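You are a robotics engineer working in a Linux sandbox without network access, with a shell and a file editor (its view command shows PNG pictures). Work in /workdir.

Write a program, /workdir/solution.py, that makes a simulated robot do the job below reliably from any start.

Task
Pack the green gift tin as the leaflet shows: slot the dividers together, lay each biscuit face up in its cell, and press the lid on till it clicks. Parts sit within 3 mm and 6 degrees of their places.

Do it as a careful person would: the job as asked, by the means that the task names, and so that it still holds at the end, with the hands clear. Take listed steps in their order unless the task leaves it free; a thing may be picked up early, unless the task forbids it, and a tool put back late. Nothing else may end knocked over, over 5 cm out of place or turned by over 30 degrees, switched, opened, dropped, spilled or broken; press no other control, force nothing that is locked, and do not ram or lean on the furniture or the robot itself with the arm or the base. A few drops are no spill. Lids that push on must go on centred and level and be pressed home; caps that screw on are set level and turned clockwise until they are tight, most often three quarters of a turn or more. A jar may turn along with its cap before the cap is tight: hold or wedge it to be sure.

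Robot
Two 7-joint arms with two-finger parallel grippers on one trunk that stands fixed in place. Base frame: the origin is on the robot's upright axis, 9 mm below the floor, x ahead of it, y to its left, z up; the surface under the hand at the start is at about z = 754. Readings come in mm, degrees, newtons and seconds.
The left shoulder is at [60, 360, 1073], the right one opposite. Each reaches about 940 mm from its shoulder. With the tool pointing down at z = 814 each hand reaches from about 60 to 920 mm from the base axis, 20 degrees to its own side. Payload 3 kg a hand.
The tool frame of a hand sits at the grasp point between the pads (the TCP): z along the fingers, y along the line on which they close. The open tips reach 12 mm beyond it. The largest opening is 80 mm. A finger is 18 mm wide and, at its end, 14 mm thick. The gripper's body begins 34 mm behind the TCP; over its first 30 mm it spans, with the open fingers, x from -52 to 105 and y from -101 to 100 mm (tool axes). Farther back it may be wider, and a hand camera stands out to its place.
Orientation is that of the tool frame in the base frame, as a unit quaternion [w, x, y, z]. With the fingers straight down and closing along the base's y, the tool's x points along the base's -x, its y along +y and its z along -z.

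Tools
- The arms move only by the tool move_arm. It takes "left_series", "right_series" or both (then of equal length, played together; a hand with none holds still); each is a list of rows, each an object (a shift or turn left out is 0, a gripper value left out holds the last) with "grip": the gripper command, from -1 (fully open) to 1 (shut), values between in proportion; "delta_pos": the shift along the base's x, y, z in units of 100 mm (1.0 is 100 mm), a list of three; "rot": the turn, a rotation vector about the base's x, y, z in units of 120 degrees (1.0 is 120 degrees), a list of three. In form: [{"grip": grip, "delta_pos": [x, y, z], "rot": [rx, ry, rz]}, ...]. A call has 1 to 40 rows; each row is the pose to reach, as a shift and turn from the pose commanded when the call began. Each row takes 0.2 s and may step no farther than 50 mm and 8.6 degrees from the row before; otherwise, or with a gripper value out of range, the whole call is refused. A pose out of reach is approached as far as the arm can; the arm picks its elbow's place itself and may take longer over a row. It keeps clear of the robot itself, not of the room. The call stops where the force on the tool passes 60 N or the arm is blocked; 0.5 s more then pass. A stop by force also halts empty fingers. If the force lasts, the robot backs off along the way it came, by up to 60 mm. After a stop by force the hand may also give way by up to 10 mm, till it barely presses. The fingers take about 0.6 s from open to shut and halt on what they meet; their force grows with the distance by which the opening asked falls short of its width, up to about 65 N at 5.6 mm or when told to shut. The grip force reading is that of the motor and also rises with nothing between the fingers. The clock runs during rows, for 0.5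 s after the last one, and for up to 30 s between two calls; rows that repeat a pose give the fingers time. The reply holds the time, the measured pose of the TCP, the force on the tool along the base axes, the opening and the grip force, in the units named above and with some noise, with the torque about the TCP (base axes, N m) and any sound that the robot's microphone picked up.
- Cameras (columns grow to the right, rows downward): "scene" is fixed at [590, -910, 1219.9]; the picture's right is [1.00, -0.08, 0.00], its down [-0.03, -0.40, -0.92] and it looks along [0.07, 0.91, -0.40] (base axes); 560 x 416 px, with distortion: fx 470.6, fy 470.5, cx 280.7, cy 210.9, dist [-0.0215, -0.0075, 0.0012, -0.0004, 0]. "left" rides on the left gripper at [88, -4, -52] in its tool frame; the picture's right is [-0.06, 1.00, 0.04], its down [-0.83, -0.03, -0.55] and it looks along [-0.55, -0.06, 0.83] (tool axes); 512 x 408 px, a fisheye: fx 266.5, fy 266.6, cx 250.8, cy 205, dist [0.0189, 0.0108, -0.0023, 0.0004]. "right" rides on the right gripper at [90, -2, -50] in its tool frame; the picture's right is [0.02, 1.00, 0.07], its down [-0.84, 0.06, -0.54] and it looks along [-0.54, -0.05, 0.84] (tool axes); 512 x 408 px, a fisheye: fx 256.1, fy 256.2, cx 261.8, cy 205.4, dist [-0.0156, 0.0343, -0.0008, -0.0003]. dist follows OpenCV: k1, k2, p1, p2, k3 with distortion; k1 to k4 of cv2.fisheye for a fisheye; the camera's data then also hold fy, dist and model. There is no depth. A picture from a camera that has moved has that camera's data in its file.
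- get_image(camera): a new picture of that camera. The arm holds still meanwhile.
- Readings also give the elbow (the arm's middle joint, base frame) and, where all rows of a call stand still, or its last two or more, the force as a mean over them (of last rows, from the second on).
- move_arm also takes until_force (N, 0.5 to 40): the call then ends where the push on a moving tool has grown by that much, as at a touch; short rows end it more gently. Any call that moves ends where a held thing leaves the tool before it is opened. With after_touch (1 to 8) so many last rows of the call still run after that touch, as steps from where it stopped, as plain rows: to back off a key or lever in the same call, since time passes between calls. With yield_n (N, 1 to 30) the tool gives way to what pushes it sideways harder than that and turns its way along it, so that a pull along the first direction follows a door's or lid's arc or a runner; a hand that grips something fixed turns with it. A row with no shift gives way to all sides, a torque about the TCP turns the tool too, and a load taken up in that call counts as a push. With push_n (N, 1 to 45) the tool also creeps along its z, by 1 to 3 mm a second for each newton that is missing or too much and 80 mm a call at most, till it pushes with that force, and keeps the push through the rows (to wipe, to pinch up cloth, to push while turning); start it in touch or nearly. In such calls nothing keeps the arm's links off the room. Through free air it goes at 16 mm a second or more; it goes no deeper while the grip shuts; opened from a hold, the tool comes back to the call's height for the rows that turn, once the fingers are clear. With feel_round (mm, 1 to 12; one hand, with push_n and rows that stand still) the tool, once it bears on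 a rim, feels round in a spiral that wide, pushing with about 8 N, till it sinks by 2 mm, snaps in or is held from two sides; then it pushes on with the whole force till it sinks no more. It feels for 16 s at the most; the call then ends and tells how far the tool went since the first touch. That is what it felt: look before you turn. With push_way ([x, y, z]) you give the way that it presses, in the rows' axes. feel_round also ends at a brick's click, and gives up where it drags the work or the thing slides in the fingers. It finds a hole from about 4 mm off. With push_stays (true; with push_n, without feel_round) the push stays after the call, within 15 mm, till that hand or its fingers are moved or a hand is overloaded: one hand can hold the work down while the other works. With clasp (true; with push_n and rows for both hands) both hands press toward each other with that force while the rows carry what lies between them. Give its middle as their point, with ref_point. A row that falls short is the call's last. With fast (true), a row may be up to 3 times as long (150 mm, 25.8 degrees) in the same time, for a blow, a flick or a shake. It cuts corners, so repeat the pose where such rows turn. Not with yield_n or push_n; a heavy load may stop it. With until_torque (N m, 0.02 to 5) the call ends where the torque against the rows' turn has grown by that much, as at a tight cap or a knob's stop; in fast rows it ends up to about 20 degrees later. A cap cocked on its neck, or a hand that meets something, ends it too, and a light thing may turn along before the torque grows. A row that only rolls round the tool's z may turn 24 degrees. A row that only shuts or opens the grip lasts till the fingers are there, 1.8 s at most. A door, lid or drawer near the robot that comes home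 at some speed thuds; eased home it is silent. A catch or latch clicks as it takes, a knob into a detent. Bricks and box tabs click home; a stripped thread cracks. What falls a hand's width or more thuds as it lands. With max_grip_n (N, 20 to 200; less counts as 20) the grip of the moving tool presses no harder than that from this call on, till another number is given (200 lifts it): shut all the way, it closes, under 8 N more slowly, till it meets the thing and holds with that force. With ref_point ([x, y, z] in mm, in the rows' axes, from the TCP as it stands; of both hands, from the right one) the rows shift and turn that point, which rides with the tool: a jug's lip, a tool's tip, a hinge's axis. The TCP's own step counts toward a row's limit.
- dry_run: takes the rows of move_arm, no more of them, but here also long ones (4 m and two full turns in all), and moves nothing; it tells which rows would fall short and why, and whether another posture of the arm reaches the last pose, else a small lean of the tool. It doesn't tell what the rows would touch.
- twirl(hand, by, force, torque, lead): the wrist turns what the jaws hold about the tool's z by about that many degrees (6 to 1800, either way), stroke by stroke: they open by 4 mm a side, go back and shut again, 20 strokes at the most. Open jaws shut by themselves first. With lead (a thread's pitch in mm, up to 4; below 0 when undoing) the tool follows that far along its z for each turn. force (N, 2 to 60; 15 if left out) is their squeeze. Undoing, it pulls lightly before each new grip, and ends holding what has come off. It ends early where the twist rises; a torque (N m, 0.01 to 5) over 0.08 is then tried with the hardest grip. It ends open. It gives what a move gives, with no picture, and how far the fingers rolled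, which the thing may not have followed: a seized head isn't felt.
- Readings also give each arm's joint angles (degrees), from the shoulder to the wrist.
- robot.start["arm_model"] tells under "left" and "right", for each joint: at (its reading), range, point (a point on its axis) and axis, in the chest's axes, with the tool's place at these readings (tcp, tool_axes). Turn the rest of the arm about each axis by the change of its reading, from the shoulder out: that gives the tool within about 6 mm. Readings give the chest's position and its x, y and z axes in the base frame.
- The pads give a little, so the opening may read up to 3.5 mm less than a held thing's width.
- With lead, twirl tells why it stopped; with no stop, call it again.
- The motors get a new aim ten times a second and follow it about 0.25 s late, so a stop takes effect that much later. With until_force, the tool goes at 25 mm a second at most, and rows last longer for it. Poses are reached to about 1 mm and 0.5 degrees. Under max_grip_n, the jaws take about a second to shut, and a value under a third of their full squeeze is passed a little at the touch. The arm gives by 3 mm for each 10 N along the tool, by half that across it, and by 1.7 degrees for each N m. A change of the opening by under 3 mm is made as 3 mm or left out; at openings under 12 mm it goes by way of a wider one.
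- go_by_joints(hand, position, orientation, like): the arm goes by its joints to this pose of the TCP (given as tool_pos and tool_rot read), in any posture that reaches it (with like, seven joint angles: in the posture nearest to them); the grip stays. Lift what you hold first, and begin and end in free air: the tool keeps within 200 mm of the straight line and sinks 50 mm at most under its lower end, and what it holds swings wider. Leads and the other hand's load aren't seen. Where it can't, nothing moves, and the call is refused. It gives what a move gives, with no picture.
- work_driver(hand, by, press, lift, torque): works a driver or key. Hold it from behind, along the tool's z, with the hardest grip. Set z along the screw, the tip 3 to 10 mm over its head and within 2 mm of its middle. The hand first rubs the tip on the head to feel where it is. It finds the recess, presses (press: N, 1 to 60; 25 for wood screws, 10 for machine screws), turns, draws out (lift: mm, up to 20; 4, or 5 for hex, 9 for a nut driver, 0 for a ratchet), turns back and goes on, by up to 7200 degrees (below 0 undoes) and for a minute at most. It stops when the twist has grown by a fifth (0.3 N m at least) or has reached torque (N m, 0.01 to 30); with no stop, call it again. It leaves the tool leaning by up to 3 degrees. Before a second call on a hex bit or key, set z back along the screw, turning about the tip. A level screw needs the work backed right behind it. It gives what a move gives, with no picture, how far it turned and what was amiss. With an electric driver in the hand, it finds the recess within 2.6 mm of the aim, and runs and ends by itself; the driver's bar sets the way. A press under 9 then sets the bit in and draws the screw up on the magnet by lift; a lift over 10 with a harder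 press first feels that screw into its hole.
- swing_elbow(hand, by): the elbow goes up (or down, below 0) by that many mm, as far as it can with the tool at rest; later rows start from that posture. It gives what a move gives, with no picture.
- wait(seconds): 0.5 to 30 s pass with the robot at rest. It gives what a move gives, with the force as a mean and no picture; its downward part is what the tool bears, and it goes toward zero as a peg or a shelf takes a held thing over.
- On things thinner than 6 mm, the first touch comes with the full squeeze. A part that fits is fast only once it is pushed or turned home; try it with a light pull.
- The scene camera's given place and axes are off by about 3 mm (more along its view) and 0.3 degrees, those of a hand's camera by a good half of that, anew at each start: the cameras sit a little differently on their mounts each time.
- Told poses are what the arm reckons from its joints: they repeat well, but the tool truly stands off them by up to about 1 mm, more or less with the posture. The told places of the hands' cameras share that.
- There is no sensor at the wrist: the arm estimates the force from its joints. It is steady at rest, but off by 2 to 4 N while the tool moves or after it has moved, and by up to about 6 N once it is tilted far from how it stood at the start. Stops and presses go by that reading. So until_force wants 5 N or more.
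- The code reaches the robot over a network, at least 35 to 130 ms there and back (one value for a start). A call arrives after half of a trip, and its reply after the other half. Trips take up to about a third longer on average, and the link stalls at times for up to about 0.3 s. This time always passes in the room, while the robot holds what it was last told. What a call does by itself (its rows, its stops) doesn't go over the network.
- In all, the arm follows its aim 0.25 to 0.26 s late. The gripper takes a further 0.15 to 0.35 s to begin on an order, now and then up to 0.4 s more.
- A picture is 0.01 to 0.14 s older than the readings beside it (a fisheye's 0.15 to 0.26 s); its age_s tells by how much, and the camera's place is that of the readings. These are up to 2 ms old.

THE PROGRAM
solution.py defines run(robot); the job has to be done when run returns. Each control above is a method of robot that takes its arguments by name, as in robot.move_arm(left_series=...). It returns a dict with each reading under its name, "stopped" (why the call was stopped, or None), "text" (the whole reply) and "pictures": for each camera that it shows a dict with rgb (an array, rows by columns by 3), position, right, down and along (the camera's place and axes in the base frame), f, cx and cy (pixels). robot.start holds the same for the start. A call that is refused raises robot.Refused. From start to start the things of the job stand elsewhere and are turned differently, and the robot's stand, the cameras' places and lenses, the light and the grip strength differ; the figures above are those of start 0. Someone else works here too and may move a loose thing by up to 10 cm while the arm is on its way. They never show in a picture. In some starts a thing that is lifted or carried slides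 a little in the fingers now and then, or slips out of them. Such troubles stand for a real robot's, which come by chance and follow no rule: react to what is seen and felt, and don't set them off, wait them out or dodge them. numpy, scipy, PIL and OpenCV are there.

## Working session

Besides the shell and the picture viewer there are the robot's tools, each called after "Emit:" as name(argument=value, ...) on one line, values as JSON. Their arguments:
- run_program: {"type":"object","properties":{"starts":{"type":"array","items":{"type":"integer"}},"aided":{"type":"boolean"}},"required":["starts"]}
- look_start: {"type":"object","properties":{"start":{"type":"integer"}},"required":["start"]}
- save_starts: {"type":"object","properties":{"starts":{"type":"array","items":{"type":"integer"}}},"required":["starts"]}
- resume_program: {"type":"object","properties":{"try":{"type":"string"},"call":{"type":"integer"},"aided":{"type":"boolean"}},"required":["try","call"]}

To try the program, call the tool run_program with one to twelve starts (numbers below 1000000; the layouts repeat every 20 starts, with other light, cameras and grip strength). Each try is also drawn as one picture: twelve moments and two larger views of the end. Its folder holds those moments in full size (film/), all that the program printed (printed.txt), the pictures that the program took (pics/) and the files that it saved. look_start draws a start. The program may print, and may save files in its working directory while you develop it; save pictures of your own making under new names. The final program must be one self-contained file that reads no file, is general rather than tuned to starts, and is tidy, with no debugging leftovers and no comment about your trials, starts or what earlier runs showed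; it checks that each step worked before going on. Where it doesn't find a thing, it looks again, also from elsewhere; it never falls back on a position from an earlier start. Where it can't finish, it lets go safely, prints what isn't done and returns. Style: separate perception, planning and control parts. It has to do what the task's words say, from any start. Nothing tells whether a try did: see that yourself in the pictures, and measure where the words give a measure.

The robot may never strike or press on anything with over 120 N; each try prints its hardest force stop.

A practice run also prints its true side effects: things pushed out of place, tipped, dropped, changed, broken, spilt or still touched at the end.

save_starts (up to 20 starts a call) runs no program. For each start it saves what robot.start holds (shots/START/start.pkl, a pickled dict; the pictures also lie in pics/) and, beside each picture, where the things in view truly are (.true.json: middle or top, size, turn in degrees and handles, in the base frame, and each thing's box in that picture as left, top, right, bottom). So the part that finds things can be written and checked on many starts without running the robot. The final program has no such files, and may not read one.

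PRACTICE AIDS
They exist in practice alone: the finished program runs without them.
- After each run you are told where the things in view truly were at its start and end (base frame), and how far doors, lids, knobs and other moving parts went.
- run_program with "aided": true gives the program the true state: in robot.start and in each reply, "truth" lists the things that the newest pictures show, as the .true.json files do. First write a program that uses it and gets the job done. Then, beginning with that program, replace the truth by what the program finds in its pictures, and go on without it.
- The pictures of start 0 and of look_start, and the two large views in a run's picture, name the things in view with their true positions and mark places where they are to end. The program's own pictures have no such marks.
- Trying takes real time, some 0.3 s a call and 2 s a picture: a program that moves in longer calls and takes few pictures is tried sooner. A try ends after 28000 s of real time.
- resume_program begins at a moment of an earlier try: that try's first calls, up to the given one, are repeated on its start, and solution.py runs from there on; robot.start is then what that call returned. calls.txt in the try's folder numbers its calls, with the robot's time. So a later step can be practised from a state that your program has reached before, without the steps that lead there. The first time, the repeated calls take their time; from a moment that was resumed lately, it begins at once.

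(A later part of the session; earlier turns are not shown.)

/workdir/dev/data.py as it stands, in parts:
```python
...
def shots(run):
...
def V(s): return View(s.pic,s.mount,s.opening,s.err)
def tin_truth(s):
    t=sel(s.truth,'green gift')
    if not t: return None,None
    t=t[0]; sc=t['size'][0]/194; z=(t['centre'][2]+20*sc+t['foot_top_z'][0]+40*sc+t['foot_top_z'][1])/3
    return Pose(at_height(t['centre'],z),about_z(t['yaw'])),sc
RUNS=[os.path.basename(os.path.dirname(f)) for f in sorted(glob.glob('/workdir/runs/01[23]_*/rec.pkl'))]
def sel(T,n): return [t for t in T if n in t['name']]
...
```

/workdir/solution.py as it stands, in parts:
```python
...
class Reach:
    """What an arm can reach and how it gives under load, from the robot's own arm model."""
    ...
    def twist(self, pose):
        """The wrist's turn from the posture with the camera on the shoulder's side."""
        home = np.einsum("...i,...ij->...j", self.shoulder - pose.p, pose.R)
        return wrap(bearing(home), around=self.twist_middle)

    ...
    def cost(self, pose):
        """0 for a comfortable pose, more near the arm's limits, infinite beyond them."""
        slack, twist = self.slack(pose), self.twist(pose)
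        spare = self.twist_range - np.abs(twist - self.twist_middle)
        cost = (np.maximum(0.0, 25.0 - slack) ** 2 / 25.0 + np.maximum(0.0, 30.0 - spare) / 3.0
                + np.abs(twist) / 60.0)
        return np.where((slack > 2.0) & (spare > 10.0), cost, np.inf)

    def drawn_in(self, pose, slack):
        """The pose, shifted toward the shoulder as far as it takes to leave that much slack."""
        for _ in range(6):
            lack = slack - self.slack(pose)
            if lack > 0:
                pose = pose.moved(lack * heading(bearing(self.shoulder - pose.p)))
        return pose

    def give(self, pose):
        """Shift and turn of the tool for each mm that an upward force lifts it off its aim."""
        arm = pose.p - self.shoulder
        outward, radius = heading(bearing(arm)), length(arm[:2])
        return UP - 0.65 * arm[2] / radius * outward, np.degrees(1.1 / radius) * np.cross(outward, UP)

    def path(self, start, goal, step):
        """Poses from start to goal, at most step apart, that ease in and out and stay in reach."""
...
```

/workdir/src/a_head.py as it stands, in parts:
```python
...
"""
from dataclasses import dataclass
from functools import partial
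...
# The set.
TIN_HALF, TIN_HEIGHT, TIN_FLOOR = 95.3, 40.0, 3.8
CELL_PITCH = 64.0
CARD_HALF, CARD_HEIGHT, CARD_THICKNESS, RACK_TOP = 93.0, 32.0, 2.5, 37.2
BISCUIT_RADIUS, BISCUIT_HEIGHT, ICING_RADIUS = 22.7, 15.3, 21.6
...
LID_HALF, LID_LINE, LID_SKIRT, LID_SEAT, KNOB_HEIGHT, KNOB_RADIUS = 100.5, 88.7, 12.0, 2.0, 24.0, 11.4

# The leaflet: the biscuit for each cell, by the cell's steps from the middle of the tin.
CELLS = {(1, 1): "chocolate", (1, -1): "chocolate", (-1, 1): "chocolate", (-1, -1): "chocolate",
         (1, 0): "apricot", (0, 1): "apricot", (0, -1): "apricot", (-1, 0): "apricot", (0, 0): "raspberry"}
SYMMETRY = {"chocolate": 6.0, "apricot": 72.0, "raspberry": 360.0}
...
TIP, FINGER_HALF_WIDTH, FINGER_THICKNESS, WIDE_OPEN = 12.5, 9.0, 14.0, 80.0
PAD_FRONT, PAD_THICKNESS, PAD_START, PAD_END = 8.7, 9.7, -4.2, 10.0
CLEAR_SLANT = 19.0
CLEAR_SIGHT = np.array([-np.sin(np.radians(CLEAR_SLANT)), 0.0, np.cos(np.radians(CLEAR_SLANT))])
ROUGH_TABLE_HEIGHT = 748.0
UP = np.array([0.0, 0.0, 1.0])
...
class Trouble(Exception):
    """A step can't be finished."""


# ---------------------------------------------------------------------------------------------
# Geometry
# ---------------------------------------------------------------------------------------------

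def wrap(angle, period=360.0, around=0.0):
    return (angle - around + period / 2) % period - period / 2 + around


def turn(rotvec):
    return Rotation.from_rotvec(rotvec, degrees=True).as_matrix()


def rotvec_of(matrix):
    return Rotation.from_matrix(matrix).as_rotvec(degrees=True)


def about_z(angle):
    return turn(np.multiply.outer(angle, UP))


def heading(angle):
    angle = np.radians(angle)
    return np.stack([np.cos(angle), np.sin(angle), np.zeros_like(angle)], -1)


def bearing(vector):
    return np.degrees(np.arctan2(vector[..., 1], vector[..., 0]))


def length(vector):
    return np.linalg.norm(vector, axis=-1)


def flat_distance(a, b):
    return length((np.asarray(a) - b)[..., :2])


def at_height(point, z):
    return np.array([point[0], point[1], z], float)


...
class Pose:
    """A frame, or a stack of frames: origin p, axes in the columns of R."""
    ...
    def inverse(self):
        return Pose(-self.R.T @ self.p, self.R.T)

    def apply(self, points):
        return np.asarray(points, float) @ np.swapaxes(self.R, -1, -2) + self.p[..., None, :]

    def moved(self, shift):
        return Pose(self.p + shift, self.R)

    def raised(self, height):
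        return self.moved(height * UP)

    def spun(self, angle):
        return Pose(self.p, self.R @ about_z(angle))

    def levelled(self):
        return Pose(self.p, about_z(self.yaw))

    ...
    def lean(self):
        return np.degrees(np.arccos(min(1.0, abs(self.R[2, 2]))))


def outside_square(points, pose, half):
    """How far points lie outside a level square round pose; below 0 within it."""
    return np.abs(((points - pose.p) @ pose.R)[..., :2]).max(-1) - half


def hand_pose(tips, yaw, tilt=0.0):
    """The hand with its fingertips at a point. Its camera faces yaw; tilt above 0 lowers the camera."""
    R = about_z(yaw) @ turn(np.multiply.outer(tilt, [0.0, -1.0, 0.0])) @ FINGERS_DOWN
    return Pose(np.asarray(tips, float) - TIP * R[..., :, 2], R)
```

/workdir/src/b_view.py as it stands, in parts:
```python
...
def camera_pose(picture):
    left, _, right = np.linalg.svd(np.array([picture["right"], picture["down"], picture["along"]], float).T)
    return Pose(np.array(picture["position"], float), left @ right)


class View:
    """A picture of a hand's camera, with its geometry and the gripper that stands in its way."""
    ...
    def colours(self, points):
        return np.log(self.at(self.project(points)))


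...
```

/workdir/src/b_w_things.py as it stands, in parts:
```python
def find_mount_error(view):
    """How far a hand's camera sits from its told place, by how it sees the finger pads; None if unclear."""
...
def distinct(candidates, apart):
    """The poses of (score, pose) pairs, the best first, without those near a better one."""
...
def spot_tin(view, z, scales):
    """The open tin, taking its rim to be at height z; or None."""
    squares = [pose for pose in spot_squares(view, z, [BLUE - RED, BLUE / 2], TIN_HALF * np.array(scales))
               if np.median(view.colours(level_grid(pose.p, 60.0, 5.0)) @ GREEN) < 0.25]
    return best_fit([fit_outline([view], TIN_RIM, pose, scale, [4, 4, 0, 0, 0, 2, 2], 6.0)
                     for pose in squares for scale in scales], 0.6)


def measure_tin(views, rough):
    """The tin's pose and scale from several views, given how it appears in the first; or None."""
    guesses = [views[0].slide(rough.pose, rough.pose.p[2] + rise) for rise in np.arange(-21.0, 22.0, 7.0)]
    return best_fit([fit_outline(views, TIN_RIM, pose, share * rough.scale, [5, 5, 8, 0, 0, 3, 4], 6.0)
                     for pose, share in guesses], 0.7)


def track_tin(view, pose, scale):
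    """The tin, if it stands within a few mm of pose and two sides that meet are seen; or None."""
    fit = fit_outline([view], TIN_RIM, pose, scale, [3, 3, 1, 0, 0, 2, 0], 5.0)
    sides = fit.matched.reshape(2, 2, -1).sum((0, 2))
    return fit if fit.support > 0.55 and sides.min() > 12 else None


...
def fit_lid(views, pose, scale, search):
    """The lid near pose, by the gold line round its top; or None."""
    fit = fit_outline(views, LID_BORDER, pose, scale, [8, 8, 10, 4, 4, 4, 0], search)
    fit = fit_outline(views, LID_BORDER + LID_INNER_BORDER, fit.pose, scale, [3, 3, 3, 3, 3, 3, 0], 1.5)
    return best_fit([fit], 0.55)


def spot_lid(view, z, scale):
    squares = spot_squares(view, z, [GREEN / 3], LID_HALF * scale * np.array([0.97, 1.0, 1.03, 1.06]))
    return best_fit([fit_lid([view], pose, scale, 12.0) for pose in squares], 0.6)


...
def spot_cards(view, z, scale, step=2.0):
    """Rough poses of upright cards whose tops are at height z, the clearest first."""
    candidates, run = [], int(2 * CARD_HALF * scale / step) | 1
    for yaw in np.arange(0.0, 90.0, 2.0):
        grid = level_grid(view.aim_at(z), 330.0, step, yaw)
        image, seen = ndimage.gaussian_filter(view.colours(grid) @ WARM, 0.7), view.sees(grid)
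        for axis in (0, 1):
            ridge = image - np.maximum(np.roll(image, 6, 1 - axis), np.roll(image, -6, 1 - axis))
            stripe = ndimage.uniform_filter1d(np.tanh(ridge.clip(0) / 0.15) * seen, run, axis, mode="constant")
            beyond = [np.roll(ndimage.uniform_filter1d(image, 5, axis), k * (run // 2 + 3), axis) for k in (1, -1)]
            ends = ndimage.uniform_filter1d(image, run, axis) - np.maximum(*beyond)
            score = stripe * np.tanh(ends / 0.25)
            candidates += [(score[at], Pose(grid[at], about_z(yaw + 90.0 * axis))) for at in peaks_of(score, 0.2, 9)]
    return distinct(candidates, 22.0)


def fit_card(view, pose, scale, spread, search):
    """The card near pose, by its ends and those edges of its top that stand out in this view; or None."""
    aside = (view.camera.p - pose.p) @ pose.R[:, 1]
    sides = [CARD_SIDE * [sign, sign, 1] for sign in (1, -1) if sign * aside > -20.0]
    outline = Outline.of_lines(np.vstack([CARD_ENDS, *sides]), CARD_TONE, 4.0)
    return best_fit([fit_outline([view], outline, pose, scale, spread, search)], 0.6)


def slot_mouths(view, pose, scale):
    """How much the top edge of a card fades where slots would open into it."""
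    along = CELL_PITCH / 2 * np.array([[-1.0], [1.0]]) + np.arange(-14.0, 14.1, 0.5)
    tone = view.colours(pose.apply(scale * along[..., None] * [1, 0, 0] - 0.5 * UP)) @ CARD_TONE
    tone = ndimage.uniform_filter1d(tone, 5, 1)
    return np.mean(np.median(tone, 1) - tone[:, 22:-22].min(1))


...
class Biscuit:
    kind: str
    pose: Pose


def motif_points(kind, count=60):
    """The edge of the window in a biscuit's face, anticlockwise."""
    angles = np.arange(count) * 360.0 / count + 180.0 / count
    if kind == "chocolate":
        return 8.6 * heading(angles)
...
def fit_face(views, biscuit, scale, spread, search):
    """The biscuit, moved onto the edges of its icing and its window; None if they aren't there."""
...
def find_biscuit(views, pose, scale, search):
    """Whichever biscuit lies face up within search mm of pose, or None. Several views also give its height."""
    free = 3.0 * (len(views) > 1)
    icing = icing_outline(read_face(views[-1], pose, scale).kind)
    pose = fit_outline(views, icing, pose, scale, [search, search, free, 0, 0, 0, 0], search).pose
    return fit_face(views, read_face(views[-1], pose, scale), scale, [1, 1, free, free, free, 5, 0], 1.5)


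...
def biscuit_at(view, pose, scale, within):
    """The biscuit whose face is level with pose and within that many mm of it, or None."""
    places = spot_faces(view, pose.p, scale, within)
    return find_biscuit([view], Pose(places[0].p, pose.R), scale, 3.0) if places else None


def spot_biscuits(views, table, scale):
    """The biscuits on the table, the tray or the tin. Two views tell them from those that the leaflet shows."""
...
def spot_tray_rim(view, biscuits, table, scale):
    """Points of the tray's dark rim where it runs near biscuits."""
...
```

View /workdir/view/a8.png

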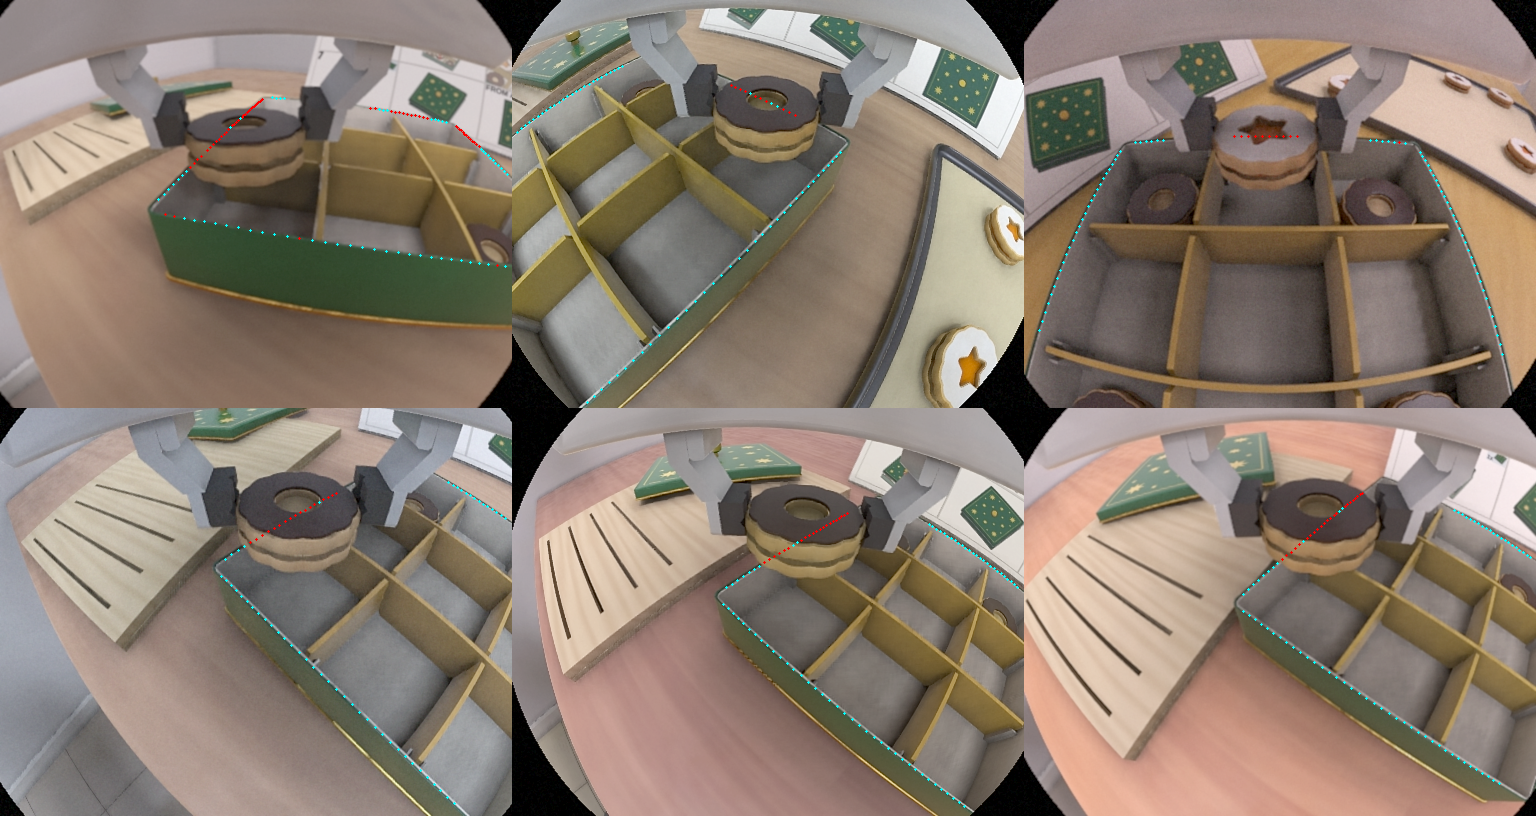

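```bash
cd /workdir && cat > src/d_plan.py <<'E'

ALL_ROUND = np.arange(0.0, 360.0, 6.0)


def card_seat(tin, scale, number):
    """Cards 0 and 1 stand along the tin with their slots up, cards 2 and 3 across them."""
    place = [0.0, CELL_PITCH * (number % 2 - 0.5), TIN_FLOOR + CARD_HEIGHT - TIN_HEIGHT]
    return tin.spun(-90.0 * (number // 2)).along(scale * np.array(place))


def biscuit_seat(tin, scale, cell):
    return tin.along(scale * np.array([*CELL_PITCH * np.array(cell), TIN_FLOOR + BISCUIT_HEIGHT - TIN_HEIGHT]))


def misplacement(biscuit, seat):
    """The shift and the turn that would bring a biscuit to its seat."""
    return at_height(seat.p - biscuit.pose.p, 0.0), wrap(seat.yaw - biscuit.pose.yaw, SYMMETRY[biscuit.kind])


def plan_look(reach, camera, target, distance, yaws, slant):
    """A hand pose that sees target from a distance, slant degrees off straight down, or more if reach demands."""
    yaw, extra = (grid.ravel() for grid in np.meshgrid(yaws, np.arange(0.0, 38.0 - slant, 4.0)))
    axes = hand_pose(target, yaw, slant + extra - CLEAR_SLANT).R
    hands = Pose(target - axes @ (camera + distance * CLEAR_SIGHT), axes)
    costs = np.minimum(reach.cost(hands) + extra / 4.0, 1000.0 - reach.slack(hands) + 5 * np.abs(reach.twist(hands)))
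    return reach.drawn_in(hands[costs.argmin()], 10.0)


def grasps(depth, yaws=ALL_ROUND, tilts=(0.0, -10.0, 10.0, -18.0, 18.0, -25.0, -30.0)):
    """Hand poses in a part's frame whose fingertips reach that deep under its origin."""
    yaw, tilt = (grid.ravel() for grid in np.meshgrid(yaws, tilts))
    rise = 0.8 * FINGER_HALF_WIDTH * np.abs(np.sin(np.radians(tilt))) - depth
    return hand_pose(rise[:, None] * UP, yaw, tilt)


def edge_grasps(depth):
    return grasps(depth, (0.0, 180.0), (0.0, -8.0, 8.0, -16.0, 16.0))


@dataclass
class Carry:
    """A way to bring a part to its seat: the arm, its grasp, and how the part is turned on the seat."""
    cost: float
    side: str
    grasp: Pose
    spin: float


def plan_carry(reaches, part, seat, symmetry, options, costs=0.0):
    """The easiest carry with one of the grasps in options; its cost is infinite if there is none."""
    carries = []
    for side, reach in reaches.items():
        fetching = (part * options).raised(20.0)
        so_far = costs + options.lean / 3.0 + reach.cost(fetching)
        for spin in np.arange(0.0, 360.0, symmetry):
            placing = (seat.spun(spin) * options).raised(30.0)
            total = so_far + reach.cost(placing) + np.abs(reach.yaw(placing) - reach.yaw(fetching)) / 100.0
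            carries.append(Carry(total.min(), side, options[total.argmin()], spin))
    return min(carries, key=lambda carry: carry.cost)


def crowding(hands, opening, neighbours, tray_rim, tin, scale):
    """For each hand pose, a cost for coming near other biscuits, the tray's rim or the tin."""
    fingers = [[x, side * (opening / 2 + y), TIP] for x in (-FINGER_HALF_WIDTH, 0.0, FINGER_HALF_WIDTH)
               for y in (0.0, FINGER_THICKNESS / 2, FINGER_THICKNESS) for side in (1, -1)]
    points = hands.apply(np.vstack([fingers, GRIPPER_BODY]))
    gaps = [np.maximum(outside_square(points, tin, (TIN_HALF + 2) * scale), points[..., 2] - tin.p[2])]
    gaps += [np.maximum(flat_distance(points, top) - BISCUIT_RADIUS * scale, points[..., 2] - top[2])
             for top in neighbours]
    to_rim = flat_distance(points[:, :len(fingers), None], tray_rim).min((1, 2), initial=np.inf)
    return np.maximum(0.0, 7.0 - np.min(gaps, (0, 2))) ** 2 / 2 + np.clip(7.0 - to_rim, 0.0, 3.0) * 2


def delivering(hand, held, goal):
    """The hand, turned about the upright and shifted so that what it holds lies at goal."""
    axes = about_z(goal.yaw - held.yaw) @ hand.R
    return Pose(goal.p - axes @ (hand.inverse() * held).p, axes)


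def lowest_tip(hand, opening):
    corners = [[x * FINGER_HALF_WIDTH, y * (opening / 2 + FINGER_THICKNESS), TIP] for x in (1, -1) for y in (1, -1)]
    return hand.apply(corners)[:, 2].min()


def plan_pull(tin, scale, needs, keep_off):
    """The shortest shift of the tin that gives each (reach, slack) of needs and clears each (point, gap)."""
    shifts = np.multiply.outer(np.arange(0.0, 170.0, 5.0), heading(np.arange(150.0, 211.0, 5.0))).reshape(-1, 3)
    costs = length(shifts) - shifts[:, 0]
    for reach, slack in needs:
        costs += 10.0 * np.maximum(0.0, slack - reach.slack(hand_pose(tin.p + shifts, 0.0)))
    intrusions = [gap - outside_square(point - share * shifts, tin, TIN_HALF * scale)
                  for point, gap in keep_off for share in (0.25, 0.5, 0.75, 1.0)]
    return shifts[np.argmin(costs + 3.0 * np.max(intrusions, 0, initial=0.0))]

E
python3 - <<'E'
p='/workdir/src/a_head.py'; s=open(p).read()
s=s.replace("""    def spun(self""","""    def along(self, shift):
        return self.moved(self.R @ shift)

    def spun(self""")
s=s.replace("np.arccos(min(1.0, abs(self.R[2, 2])))","np.arccos(np.minimum(1.0, np.abs(self.R[..., 2, 2])))")
s=s.replace("CLEAR_SLANT = 19.0","""GRIPPER_BODY = ([[x, y, -34.0] for x in (-28.0, 28.0) for y in (-101.0, -50.0, 50.0, 101.0)]
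                + [[x, y, -42.0] for x in (-52.0, 60.0, 100.0) for y in (-25.0, 25.0)])
CLEAR_SLANT = 19.0""")
s=s.replace('''    """A step can't be finished."""
''','''    """A step can't be finished."""


def require(result, complaint):
    if not result:
        raise Trouble(complaint)
    return result
''')
s=s.replace("from dataclasses","from contextlib import suppress\nfrom dataclasses")
open(p,'w').write(s)
E
cat > src/e_arm.py <<'E'

# ---------------------------------------------------------------------------------------------
# Control
# ---------------------------------------------------------------------------------------------

class Arm:
    """One arm with its gripper and camera. Moves are given as poses in the base frame."""

    def __init__(self, robot, side):
        self.robot, self.side, self.reach = robot, side, Reach(robot.start, side)
        self.rest = hand_pose(self.reach.shoulder * [1, 1.4, 1] + [350.0, 0.0, -50.0], 0.0)
        self.heard, self.taken_from, self.pinch = "", None, 1.1
        self._read(robot.start)
        self.aim = self.pose
        self.mount = self.pose.inverse() * camera_pose(robot.start["pictures"][side])
        self.mount_errors = []

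    def _read(self, reply):
        w, x, y, z = reply[self.side + "_tool_rot"]
        self.pose = Pose(np.array(reply[self.side + "_tool_pos"], float), Rotation.from_quat([x, y, z, w]).as_matrix())
        self.upward_force = reply[self.side + "_wrist_force"][2]
        self.opening, self.squeeze = reply[self.side + "_grip_width"], reply[self.side + "_grasp_force"]
        self.heard += str(reply.get("heard") or "")

    def _send(self, poses, opening=None, **options):
        """One call of move_arm. Gives the reason why it stopped early, if it did."""
        grip = {} if opening is None else {"grip": float(np.clip(1 - 2 * opening / WIDE_OPEN, -1, 1))}
        rows = [{"delta_pos": ((pose.p - self.aim.p) / 100).tolist(),
                 "rot": (rotvec_of(pose.R @ self.aim.R.T) / 120).tolist(), **grip} for pose in poses]
        reply = self.robot.move_arm(**{self.side + "_series": rows}, **options)
        self._read(reply)
        fell_short = reply["stopped"] or "out of reach" in reply["text"]
        self.aim = self.pose if fell_short else poses[-1]
        if "left the tool" in (reply["stopped"] or ""):
            self.taken_from = None
            raise Trouble("it slipped out of the fingers")
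        return reply["stopped"]

    def _follow(self, goals, step, **options):
        poses = [pose for start, goal in zip([self.aim, *goals], goals) for pose in self.reach.path(start, goal, step)]
        poses.append(poses[-1])
        return not any(self._send(poses[first:first + 40], **options) for first in range(0, len(poses), 40))

    def is_at(self, pose, within):
        return length(pose.p - self.pose.p) < within and length(rotvec_of(pose.R @ self.pose.R.T)) < within

    def move(self, *goals, step=40.0, opening=None):
        require(self._follow(goals, step, opening=opening), "the arm was stopped on its way")

    def travel(self, goal, clear_height, opening=None):
        """Go to goal through free air, moving sideways only at or above clear_height."""
        if self.aim.p[2] < clear_height - 1.0:
            self.move(self.aim.raised(clear_height - self.aim.p[2]))
        self.move(goal.raised(max(0.0, clear_height - goal.p[2])), goal, opening=opening)
        if not self.is_at(goal, 1.2):
            self.aim = self.pose
            self.move(goal)

    def lower(self, goal):
        """Go gently to goal. False if the hand touched something before it was there."""
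        self._follow([goal], 5.0, until_force=8.0)
        return self.is_at(goal, 1.5)

    def press(self, line, limit, step=3.0, sound=None):
        """Push down along the upright through line till a sound, or till the force passes limit(height over line).

        The arm gives sideways as well as upward, so its aim is led off the line to make up for that.
        The hand ends unloaded; the height at which it stopped is returned.
        """
        rest, self.heard = self.upward_force, ""
        shift, spin = self.reach.give(line)
        while True:
            height, sag = self.pose.p[2] - line.p[2], max(0.0, self.pose.p[2] - self.aim.p[2])
            loaded = sag > 1.0
            if height < -14.0 or sag > 45.0 or (sound and sound in self.heard):
                break
            if loaded and self.upward_force - rest > limit(height):
                break
            lead = loaded * (sag + step / 2)
            if self._send([Pose(at_height(line.p - lead * shift, self.aim.p[2] - step), turn(-lead * spin) @ line.R)]):
                break
            require(self.aim is not self.pose, "the hand can't go down there")
        height = self.pose.p[2] - line.p[2]
        self.move(self.pose, step=10.0)
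        return height

    def open_to(self, opening):
        self._send([self.aim] * 3, opening, max_grip_n=200)

    def clamp(self, thickness, force=200):
        """Shut the fingers on a sturdy thing."""
        self._send([self.aim] * 3, 0.0, max_grip_n=force)
        self.taken_from = self.aim
        require(max(0.3, thickness - 4.0) < self.opening < thickness + 3.0, "the fingers missed it")

    def cradle(self, width):
        """Hold a brittle thing, asking for an opening just so far under its width that a light squeeze is felt."""
        pinch = self.pinch
        while pinch < 3.0:
            self.open_to(width - pinch)
            if self.squeeze > 2.5:
                self.taken_from, self.pinch = self.aim, pinch + np.clip((6.0 - self.squeeze) / 12.0, -0.4, 0.4)
                return
            self.open_to(width + 4.0)
            pinch += 0.6
        raise Trouble("the fingers missed it")

    def release(self):
        self.taken_from = None
        self.open_to(max(14.0, self.opening + 5.0))

    def look(self):
        picture = self.robot.get_image(camera=self.side)["pictures"][self.side]
        if self.opening > WIDE_OPEN - 5.0 and len(self.mount_errors) < 5:
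            error = find_mount_error(View(picture, self.mount, self.opening))
            self.mount_errors += [] if error is None else [error]
        return View(picture, self.mount, self.opening, np.median(self.mount_errors or [np.zeros(3)], 0))

E
cat > src/f_job.py <<'E'

# ---------------------------------------------------------------------------------------------
# The job
# ---------------------------------------------------------------------------------------------

AHEAD, LEFT, RIGHT = (660.0, 30.0), (600.0, 330.0), (640.0, -260.0)
VANTAGES = [AHEAD, LEFT, RIGHT, (700.0, 500.0), (700.0, 200.0), (700.0, -120.0), (700.0, -450.0),
            (480.0, 480.0), (480.0, 0.0), (480.0, -400.0)]
TRIES = 4


class Packer:
    """Packs the tin step by step, and looks at the table anew after any step that went wrong."""

    def __init__(self, robot):
        self.robot = robot
        self.arms = {side: Arm(robot, side) for side in ("left", "right")}
        self.reaches = {side: arm.reach for side, arm in self.arms.items()}
        self.arm = self.arms["left"]
        self.table, self.scale = ROUGH_TABLE_HEIGHT, 1.0
        self.tin, self.cards, self.biscuits, self.tray_rim, self.in_cells = None, [], [], np.zeros((0, 3)), {}
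        self.needs, self.keep_off = [], []
        self.mishap_at = None

    def run(self):
        steps = [("find the tin", self.find_tin), ("bring the tin within reach", self.prepare)]
        steps += [(f"slot in divider {number + 1}", partial(self.slot_card, number)) for number in range(4)]
        steps += [(f"lay the {kind} biscuit in cell {cell}", partial(self.lay_biscuit, cell))
                  for cell, kind in CELLS.items()]
        steps += [("set the lid on", self.set_lid_on), ("press the lid home", self.press_lid_home)]
        for number, (name, step) in enumerate(steps):
            if not any(self.attempt(name, step) for _ in range(TRIES)):
                print("Not done: " + "; ".join(name for name, _ in steps[number:]) + ".")
                return
        print("The tin is packed and its lid has clicked shut.")

    def attempt(self, name, step):
        try:
            step()
            return True
        except (Trouble, self.robot.Refused) as trouble:
            print(f"Could not {name}: {trouble}.")
            self.mishap_at = self.arm.pose.p
            with suppress(Trouble, self.robot.Refused):
                self.let_go()
            return False

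    def let_go(self):
        """Set down what the hand holds, if possible where it came from, and lift the hand clear."""
        arm, origin = self.arm, self.arm.taken_from
        if origin:
            if not arm.is_at(origin, 3.0):
                with suppress(Trouble):
                    self.go(origin.raised(25.0))
                arm.lower(arm.aim.raised(origin.p[2] - arm.aim.p[2]))
            arm.release()
        arm.move(arm.aim.raised(max(0.0, self.clear_height + 30.0 - arm.aim.p[2])))

    # Moving and looking. One arm works at a time, while the other rests at its side.

    @property
    def clear_height(self):
        return self.table + TIN_HEIGHT * self.scale + 58.0

    def go(self, goal, opening=None):
        for other in self.arms.values():
            if other is not self.arm and not other.is_at(other.rest, 10.0):
                other.travel(other.rest, self.clear_height, WIDE_OPEN)
        self.arm.travel(goal, self.clear_height, opening)

    def nearest_arm(self, point):
        return min(self.arms.values(), key=lambda arm: flat_distance(point, arm.reach.shoulder))

    def outward(self, point):
        return bearing(point - self.arm.reach.shoulder)

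    def look_at(self, target, distance, yaws=ALL_ROUND, slant=0.0):
        hand = plan_look(self.arm.reach, self.arm.mount.p, target, distance, yaws, slant)
        self.go(hand, None if self.arm.taken_from else WIDE_OPEN)
        return self.arm.look()

    def search(self, near):
        """Views of the table from one place after another, beginning near a point."""
        near = at_height(near, self.table)
        for place in sorted({tuple(near[:2]), *VANTAGES}, key=lambda place: length(near[:2] - place)):
            place = at_height(place, self.table)
            if not self.arm.taken_from:
                self.arm = self.nearest_arm(place)
            yield self.look_at(place, 400.0, [0.0])

    def choose(self, carry):
        require(np.isfinite(carry.cost), "no arm reaches it")
        self.arm = self.arms[carry.side]
        return carry

    def take(self, hand, thickness, force=200):
        self.arm.move(hand.raised(self.arm.aim.p[2] - hand.p[2]))
        require(self.arm.lower(hand), "the fingers met something on their way down")
        self.arm.clamp(thickness, force)

    # The tin.

    def find_tin(self):
        for view in self.search(AHEAD):
            rough = spot_tin(view, self.table + TIN_HEIGHT, np.arange(0.86, 1.15, 0.04))
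            if rough:
                middle = rough.pose.p
                views = [self.look_at(middle, 180.0, [self.outward(middle) + veer], 25.0) for veer in (65, 0, -65)]
                fit = measure_tin([view] + views, rough)
                if fit:
                    self.tin, self.scale = Pose(fit.pose.p, about_z(wrap(fit.pose.yaw, 90.0))), fit.scale
                    self.table, self.mishap_at = self.tin.p[2] - TIN_HEIGHT * self.scale, None
                    return
        raise Trouble("it is nowhere to be seen")

    def tin_is_in(self, view):
        """Update the tin's place from a view. False if it isn't seen about where it was."""
        level = Pose(at_height(self.tin.p, self.table + TIN_HEIGHT * self.scale), self.tin.R)
        fit = track_tin(view, level, self.scale)
        if fit:
            self.tin = fit.pose
        return bool(fit)

    def view_tin(self):
        """A view of the whole tin from above, wherever it stands now."""
        others = self.search(self.tin.p)
        while not self.tin_is_in(view := self.look_at(self.tin.p, 230.0)):
            rough = next(filter(None, (spot_tin(other, self.tin.p[2], [self.scale]) for other in others)), None)
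            pose = require(rough, "the tin is nowhere to be seen").pose
            self.tin = Pose(pose.p, about_z(wrap(pose.yaw, 90.0, self.tin.yaw)))
        return view

    def prepare(self):
        self.cards = require(next(self.card_sightings(LEFT), None), "no dividers are to be seen")
        self.find_biscuits(RIGHT)
        rack, tray = self.cards[0].p, np.mean([biscuit.pose.p for biscuit in self.biscuits], 0)
        self.needs = [(self.nearest_arm(rack).reach, 42.0), (self.nearest_arm(tray).reach, 0.0)]
        self.keep_off = [(card.along([end * CARD_HALF * self.scale, 0, 0]).p, 45.0)
                         for card in self.cards[:4] for end in (1, -1)]
        self.keep_off += [(biscuit.pose.p, 65.0) for biscuit in self.biscuits]
        self.take_stock()
        self.pull_tin_in()

    def take_stock(self):
        """After a mishap, find the tin anew and forget where the loose parts were. Gives the mishap's place."""
        place = self.mishap_at
        if place is not None:
            self.cards, self.biscuits = [], []
            self.inspect_cells()
            self.pull_tin_in()
        self.mishap_at = None
        return place

    def pull_tin_in(self):
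        """Slide the tin nearer by its wall, if an arm could not work over all of it."""
        if all(reach.slack(hand_pose(self.tin.p, 0.0)) > slack - 10.0 for reach, slack in self.needs):
            return
        shift = plan_pull(self.tin, self.scale, self.needs, self.keep_off)
        facing = wrap(0.0, 90.0, bearing(shift) - self.tin.yaw) - 90.0

        def wall():
            return self.tin.spun(facing).along([0.0, TIN_HALF * self.scale, 0.0])

        carry = self.choose(plan_carry(self.reaches, wall(), wall().moved(shift), 360.0, edge_grasps(10.0)))
        self.view_tin()
        self.go((wall() * carry.grasp).raised(22.0), 24.0)
        self.take(wall() * carry.grasp, TIN_WALL, 30)
        self.arm.taken_from = None
        try:
            self.arm.move(self.arm.aim.moved(shift), step=10.0)
        finally:
            self.arm.open_to(24.0)
        self.tin = self.tin.moved(shift)
        self.view_tin()

    # The dividers.

    def card_sightings(self, near):
        for view in self.search(near):
            cards = [card for card in spot_cards(view, self.table + RACK_TOP * self.scale, self.scale)
                     if outside_square(card.p, self.tin, TIN_HALF * self.scale) > 35.0]
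            if cards:
                yield cards[:6]

    def beside(self, card):
        return self.look_at(card.p, 165.0, [wrap(card.yaw + 90.0, 180.0, self.outward(card.p))], 27.0)

    def find_card(self, slots_up):
        """A card in the rack that stands the right way up."""
        sightings = self.card_sightings(LEFT)
        while True:
            for guess in sorted(self.cards[:4], key=lambda card: card.p[0]) + self.cards[4:]:
                view = self.beside(guess)
                fit = fit_card(view, guess, self.scale, [5, 5, 0, 0, 0, 2, 3], 8.0)
                whole = fit and fit.matched[:3].any() and fit.matched[3:6].any() and abs(fit.scale / self.scale - 1.01) < 0.02
                if whole and (slot_mouths(view, fit.pose, self.scale) > 0.2) == slots_up:
                    self.cards = [card for card in self.cards if card is not guess]
                    return fit.pose
            self.cards = require(next(sightings, None), "none is to be seen standing the right way up")

    def card_over_seat(self, number):
        """The card that stands in or over a seat, or None."""
        seat = card_seat(self.tin, self.scale, number)
        top = self.look_at(seat.p, 165.0, [wrap(seat.yaw, 180.0, self.outward(seat.p))], CLEAR_SLANT)
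        side = self.beside(seat)
        require(self.tin_is_in(side), "the tin has moved")
        return measure_card(top, side, card_seat(self.tin, self.scale, number), self.scale)

    def is_seated(self, card, number):
        ends = self.scale * CARD_HALF * np.array([[1.0, 0, 0], [-1.0, 0, 0]])
        seat = card_seat(self.tin, self.scale, number)
        return card and np.abs((seat.inverse() * card).apply(ends)[:, 1:]).max() < TOLERANCE

    def slot_card(self, number):
        card = None if self.take_stock() is None else self.card_over_seat(number)
        if self.is_seated(card, number):
            return
        card = card or self.find_card(slots_up=number < 2)
        carry = self.choose(plan_carry(self.reaches, card, card_seat(self.tin, self.scale, number), 180.0,
                                       edge_grasps(15.0)))
        self.go((card * carry.grasp).raised(28.0), 18.0)
        fit = require(fit_card(self.arm.look(), card, self.scale, [0, 3, 0, 0, 0, 2, 0], 5.0), "it has moved")
        self.take(fit.pose * carry.grasp, CARD_THICKNESS)
        self.arm.move(self.arm.aim.raised(20.0), step=8.0)
        self.insert_card(number, carry)
        self.arm.release()
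        require(self.is_seated(self.card_over_seat(number), number), "it doesn't sit right")

    def insert_card(self, number, carry):
        entry = (TIN_HEIGHT - TIN_FLOOR) * self.scale

        def line(offset=(0.0, 0.0)):
            return card_seat(self.tin, self.scale, number).spun(carry.spin).along([*offset, 0.0]) * carry.grasp

        def limit(height):
            return 8.0 if height > entry - 4.0 else 14.0 if height < 1.0 else 22.0

        for offset in ((0.0, 0.0), (0.0, 1.5), (0.0, -1.5), (2.5, 0.0), (-2.5, 0.0)):
            self.go(line().raised(entry + 18.0))
            if not self.tin_is_in(self.arm.look()):
                self.view_tin()
                self.go(line().raised(entry + 18.0))
            self.arm.move(line(offset).raised(entry + 8.0))
            require(self.arm.is_at(line(offset).raised(entry + 8.0), 1.5), "the hand can't get over its seat")
            if self.arm.press(line(offset), limit, 3.5) < 7.0:
                return
        raise Trouble("it jams")

    # The biscuits.

    def find_biscuits(self, near):
        """Search until all the biscuits that are not yet in cells are known."""
        self.biscuits, rims = [], []
        for view in self.search(near):
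            self.arm.move(self.arm.reach.drawn_in(self.arm.aim.moved(self.arm.reach.shoulder * [0, 0.22, 0]), 10.0))
            for biscuit in spot_biscuits([view, self.arm.look()], self.table, self.scale):
                top = biscuit.pose.p
                in_tin = outside_square(top, self.tin, TIN_HALF * self.scale) < 0 and top[2] < self.tin.p[2] - 12.0
                if not in_tin and all(flat_distance(top, other.pose.p) > 15.0 for other in self.biscuits):
                    self.biscuits.append(biscuit)
            if self.biscuits:
                rims.append(spot_tray_rim(view, self.biscuits, self.table, self.scale))
            if len(self.biscuits) + len(self.in_cells) >= len(CELLS):
                break
        require(self.biscuits, "no biscuit is to be seen lying face up")
        self.tray_rim = np.vstack(rims)

    def inspect_cells(self):
        view = self.view_tin()
        found = {cell: biscuit_at(view, biscuit_seat(self.tin, self.scale, cell), self.scale, 14.0) for cell in CELLS}
        self.in_cells = {cell: biscuit for cell, biscuit in found.items() if biscuit}

    def lay_biscuit(self, cell):
        mishap = self.take_stock()
        if cell not in self.in_cells:
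            if not any(biscuit.kind == CELLS[cell] for biscuit in self.biscuits):
                self.find_biscuits(RIGHT if mishap is None else mishap)
            self.deliver_biscuit(*self.fetch_biscuit(cell), cell)
            self.inspect_cells()
        self.centre_biscuit(cell)

    def fetch_biscuit(self, cell):
        """Pick up the handiest biscuit for a cell. Gives it as it lies in the hand's frame, and its carry."""
        width, kind = 2 * BISCUIT_RADIUS * self.scale, CELLS[cell]
        seat, options = biscuit_seat(self.tin, self.scale, cell), grasps(11.0 * self.scale)

        def plan(biscuit):
            neighbours = [other.pose.p for other in self.biscuits if other is not biscuit]
            rim = self.tray_rim[flat_distance(self.tray_rim, biscuit.pose.p) < 55.0]
            costs = crowding(biscuit.lie * options, width + 9.0, neighbours, rim, self.tin, self.scale)
            on_tin = outside_square(biscuit.pose.p, self.tin, TIN_HALF * self.scale) < width / 2
            return biscuit, plan_carry(self.reaches, biscuit.lie, seat, SYMMETRY[kind], options, costs - 1e3 * on_tin)

        plans = require([plan(biscuit) for biscuit in self.biscuits if biscuit.kind == kind], "none lies face up")
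        guess, carry = min(plans, key=lambda pair: pair[1].cost)
        self.choose(carry)
        self.go((guess.lie * carry.grasp).raised(130.0), width + 9.0)
        above = self.arm.look()
        self.arm.move((guess.lie * carry.grasp).raised(32.0))
        biscuit = find_biscuit([self.arm.look(), above], guess.lie, self.scale, 4.0)
        require(biscuit and biscuit.kind == kind, "it has moved")
        hand = biscuit.lie * carry.grasp
        self.arm.move(hand.raised(18.0))
        if not self.arm.lower(hand):
            require(self.arm.pose.p[2] < hand.p[2] + 6.0, "the fingers met something on their way down")
            self.arm.move(self.arm.pose.raised(0.7))
        self.arm.cradle(width)
        self.biscuits = [other for other in self.biscuits if other is not guess]
        return Biscuit(kind, self.arm.pose.inverse() * biscuit.lie), carry

    def deliver_biscuit(self, held, carry, cell):
        """Lower a biscuit into its cell as far as the fingers can go, and let go of it."""
        def release_pose(hand, face):
            goal = delivering(hand, face, biscuit_seat(self.tin, self.scale, cell).spun(carry.spin))
            return goal.raised(self.tin.p[2] + 3.0 - lowest_tip(goal, self.arm.opening))

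        self.go(release_pose(carry.grasp, carry.grasp * held.pose).raised(40.0))
        view = self.arm.look()
        seen = fit_face([view], Biscuit(held.kind, view.hand * held.pose), self.scale, [1, 1, 2, 3, 3, 8, 0], 3.0)
        face = carry.grasp * view.hand.inverse() * require(seen, "it has shifted in the fingers").pose
        if not self.tin_is_in(view):
            self.view_tin()
            self.go(release_pose(carry.grasp, face).raised(40.0))
        goal = release_pose(carry.grasp, face)
        self.arm.move(goal.raised(10.0))
        require(self.arm.lower(goal), "something is in the way over the cell")
        self.arm.release()

    def centre_biscuit(self, cell):
        """Check the biscuit in a cell, and slide it to its seat under the shut fingertips if it is off."""
        for nudges in range(5):
            biscuit = self.in_cells.get(cell)
            require(biscuit and biscuit.kind == CELLS[cell], "it doesn't lie face up in its cell")
            shift, spin = misplacement(biscuit, biscuit_seat(self.tin, self.scale, cell))
            if max(length(shift) / TOLERANCE, abs(spin) / TURN_TOLERANCE) < 0.7 + 0.05 * nudges:
                return
            face = biscuit.pose.levelled()
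            hand = face * self.choose(plan_carry(self.reaches, face, face, 360.0, grasps(0.0))).grasp
            self.go(hand.raised(45.0), 0.0)
            self.arm.open_to(0.0)
            self.arm.move(hand.raised(5.0))
            self.arm.rub(shift, spin)
            self.inspect_cells()
        raise Trouble("it lies off the middle of its cell")

    # The lid.

    def view_lid(self, guess):
        views = [self.look_at(guess.p, 220.0, [self.outward(guess.p) + veer], 25.0) for veer in (-45.0, 45.0)]
        return fit_lid(views, guess, self.scale, 10.0)

    def find_lid(self, near):
        for view in self.search(near):
            rough = spot_lid(view, self.table + 2 * LID_SKIRT * self.scale, self.scale)
            fit = rough and self.view_lid(rough.pose)
            if fit:
                return fit.pose
        raise Trouble("it is nowhere to be seen")

    def set_lid_on(self):
        mishap = self.take_stock()
        lid = self.find_lid(LEFT if mishap is None else mishap)
        carry = self.choose(plan_carry(self.reaches, lid, self.tin, 90.0, grasps(14.0 - KNOB_HEIGHT * self.scale)))
        self.inspect_cells()
        for cell in CELLS:
            self.centre_biscuit(cell)
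        self.choose(carry)
        self.go((lid * carry.grasp).raised(45.0), 50.0)
        fit = fit_lid([self.arm.look()], lid, self.scale, 4.0)
        require(fit and length(fit.pose.p - lid.p) < 6.0, "it has moved")
        self.take(fit.pose * carry.grasp, 2 * KNOB_RADIUS * self.scale)
        seat = self.tin.raised(LID_SEAT * self.scale).spun(carry.spin)
        self.go((seat * carry.grasp).raised(30.0))
        view = self.arm.look()
        held = require(fit_lid([view], view.hand * carry.grasp.inverse(), self.scale, 8.0), "it has shifted in the fingers")
        line = seat * held.pose.inverse() * view.hand
        self.arm.move(line.raised(LID_SKIRT + 6.0))
        height = self.arm.press(line, lambda height: 8.0 if height > 7.5 else LID_FORCE, 3.5, CLICK)
        require(height < 7.5, "it doesn't go over the rim")
        self.clicked = CLICK in self.arm.heard
        self.arm.release()

    def press_lid_home(self):
        """Press with shut fingers, first on the knob and then round it, until the lid has clicked and lies level."""
        seat = self.tin.raised(LID_SEAT * self.scale)
        for spot in [KNOB_HEIGHT * UP, *(80.0 * heading(np.arange(45.0, 360.0, 90.0)))]:
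            lid = require(self.view_lid(seat), "it isn't to be seen on the tin").pose
            if self.clicked and lid.lean < 1.2 and lid.p[2] < seat.p[2] + TOLERANCE:
                return
            place = lid.along(self.scale * spot).levelled()
            hand = place * self.choose(plan_carry(self.reaches, place, place, 360.0, grasps(0.0))).grasp
            self.go(hand.raised(8.0), 0.0)
            self.arm.press(hand, lambda height: LID_FORCE, 3.5, CLICK)
            self.clicked |= CLICK in self.arm.heard
        raise Trouble("it doesn't click shut")


def run(robot):
    Packer(robot).run()
E
python3 - <<'E'
p='/workdir/src/a_head.py'; s=open(p).read()
s=s.replace("TIN_HALF, TIN_HEIGHT, TIN_FLOOR = 95.3, 40.0, 3.8","TIN_HALF, TIN_HEIGHT, TIN_FLOOR, TIN_WALL = 95.3, 40.0, 3.8, 3.0")
s=s.replace("\n# The leaflet:","LID_FORCE, CLICK = 52.0, \"snap\"\nTOLERANCE, TURN_TOLERANCE = 3.0, 6.0\n\n# The leaflet:")
open(p,'w').write(s)
p='/workdir/src/e_arm.py'; s=open(p).read()
s=s.replace('''    def open_to(''','''    def rub(self, shift, spin):
        """Settle lightly on what lies just under the fingertips, then shift and turn them."""
        for _ in range(10):
            self._send([self.aim.raised(-1.2)])
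            if self.pose.p[2] - self.aim.p[2] > 1.3:
                break
        tips = self.aim.along(TIP * UP)
        self.move(Pose(tips.p + shift, about_z(spin) @ tips.R).along(-TIP * UP), step=2.0)

    def open_to(''')
open(p,'w').write(s)
p='/workdir/src/b_w_things.py'; s=open(p).read()
s=s.replace('''    kind: str
    pose: Pose
''','''    kind: str
    pose: Pose

    @property
    def lie(self):
        """Its pose, taken as level unless it clearly leans."""
        return self.pose if self.pose.lean > 6.0 else self.pose.levelled()
''')
s=s.replace('''def slot_mouths(''','''def measure_card(top, side, seat, scale):
    """The pose of the card that stands in or over a seat, from a view along it and one across it; or None."""
    lined_up = fit_card(top, seat, scale, [0, 3, 0, 0, 0, 2, 0], 6.0)
    if not lined_up:
        return None
    rests = [(0.0, 0.0), (9.0, 5.5), (9.0, -5.5), (18.0, 11.0), (18.0, -11.0), (16.0, 0.0), (33.0, 0.0)]
    guesses = (lined_up.pose * Pose(rise * scale * UP, turn([0.0, pitch, 0.0])) for rise, pitch in rests)
    fit = next(filter(None, (fit_card(side, guess, scale, [2, 0, 5, 0, 3, 0, 1], 5.0) for guess in guesses)), None)
    return fit and fit.pose


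def slot_mouths(''')
s=s.replace("    return distinct(candidates, 22.0)\n","""    flanks = np.array([[x, y, 0.0] for x in range(-80, 81, 10) for y in (-12.0, 12.0)])
    return [pose for pose in distinct(candidates, 22.0)
            if np.mean(view.colours(pose.apply(flanks)) @ GREEN > 0.3) < 0.25]
""")
open(p,'w').write(s)
E
cat > dev/rec.py <<'E'

# ---- development recorder (not part of the final program)
import pickle as _pickle, sys as _sys, time as _time
_run = run
class _Rec:
    def __init__(s, robot):
        s._r = robot; s.start = robot.start; s.Refused = robot.Refused; s.log = [('start', {}, robot.start, '')]; s.truth = {}
    def __getattr__(s, n):
        f = getattr(s._r, n)
        def call(**kw):
            fr = _sys._getframe(1); names = []
            while fr and fr.f_code.co_name not in ('run', 'attempt'): names.append(fr.f_code.co_name); fr = fr.f_back
            r = f(**kw); s.log.append((n, kw, r, '<'.join(names)))
            if r.get('stopped') or r.get('heard') or 'out of reach' in r.get('text', ''):
                note('!!', '<'.join(names[1:]), r.get('stopped'), r.get('heard'), [str(r[k])[:120] for k in r if 'reach' in k])
            return r
        return call
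NOTES = []
def note(*a):
    NOTES.append('[%d] ' % (len(REC.log) - 1) + ' '.join(str(np.round(x, 2)) if isinstance(x, (float, np.ndarray, np.floating)) else str(x) for x in a))
def _true(name, p):
    c = [t for t in REC.log[-1][2].get('truth') or [] if name in t['name']]
    return min(c, key=lambda t: length(t['centre'] - p)) if c else None
def _after(cls, name):
    def deco(g):
        f = getattr(cls, name)
        def w(self, *a, **k):
            r = f(self, *a, **k); g(self, r, *a, **k); return r
        setattr(cls, name, w)
    return deco
@_after(Packer, 'attempt')
def _(s, r, name, step): note('STEP', name, r, 't', [l[2]['time_s'] for l in REC.log if 'time_s' in l[2]][-1])
@_after(Packer, 'find_tin')
def _(s, r):
    t = _true('green gift', s.tin.p); note('tin', s.tin.p, s.tin.yaw, round(s.scale, 4), s.table, t and (t['centre'], t['yaw'], round(t['size'][0] / 194, 3), t['foot_top_z']))
@_after(Packer, 'prepare')
def _(s, r): note('prepared', s.tin.p, s.tin.yaw, len(s.cards), len(s.biscuits), len(s.tray_rim))
@_after(Packer, 'find_biscuits')
def _(s, r, near): note('biscuits', [(b.kind[0], *np.round(b.pose.p - s.table * UP).astype(int).tolist(), int(b.pose.lean)) for b in s.biscuits])
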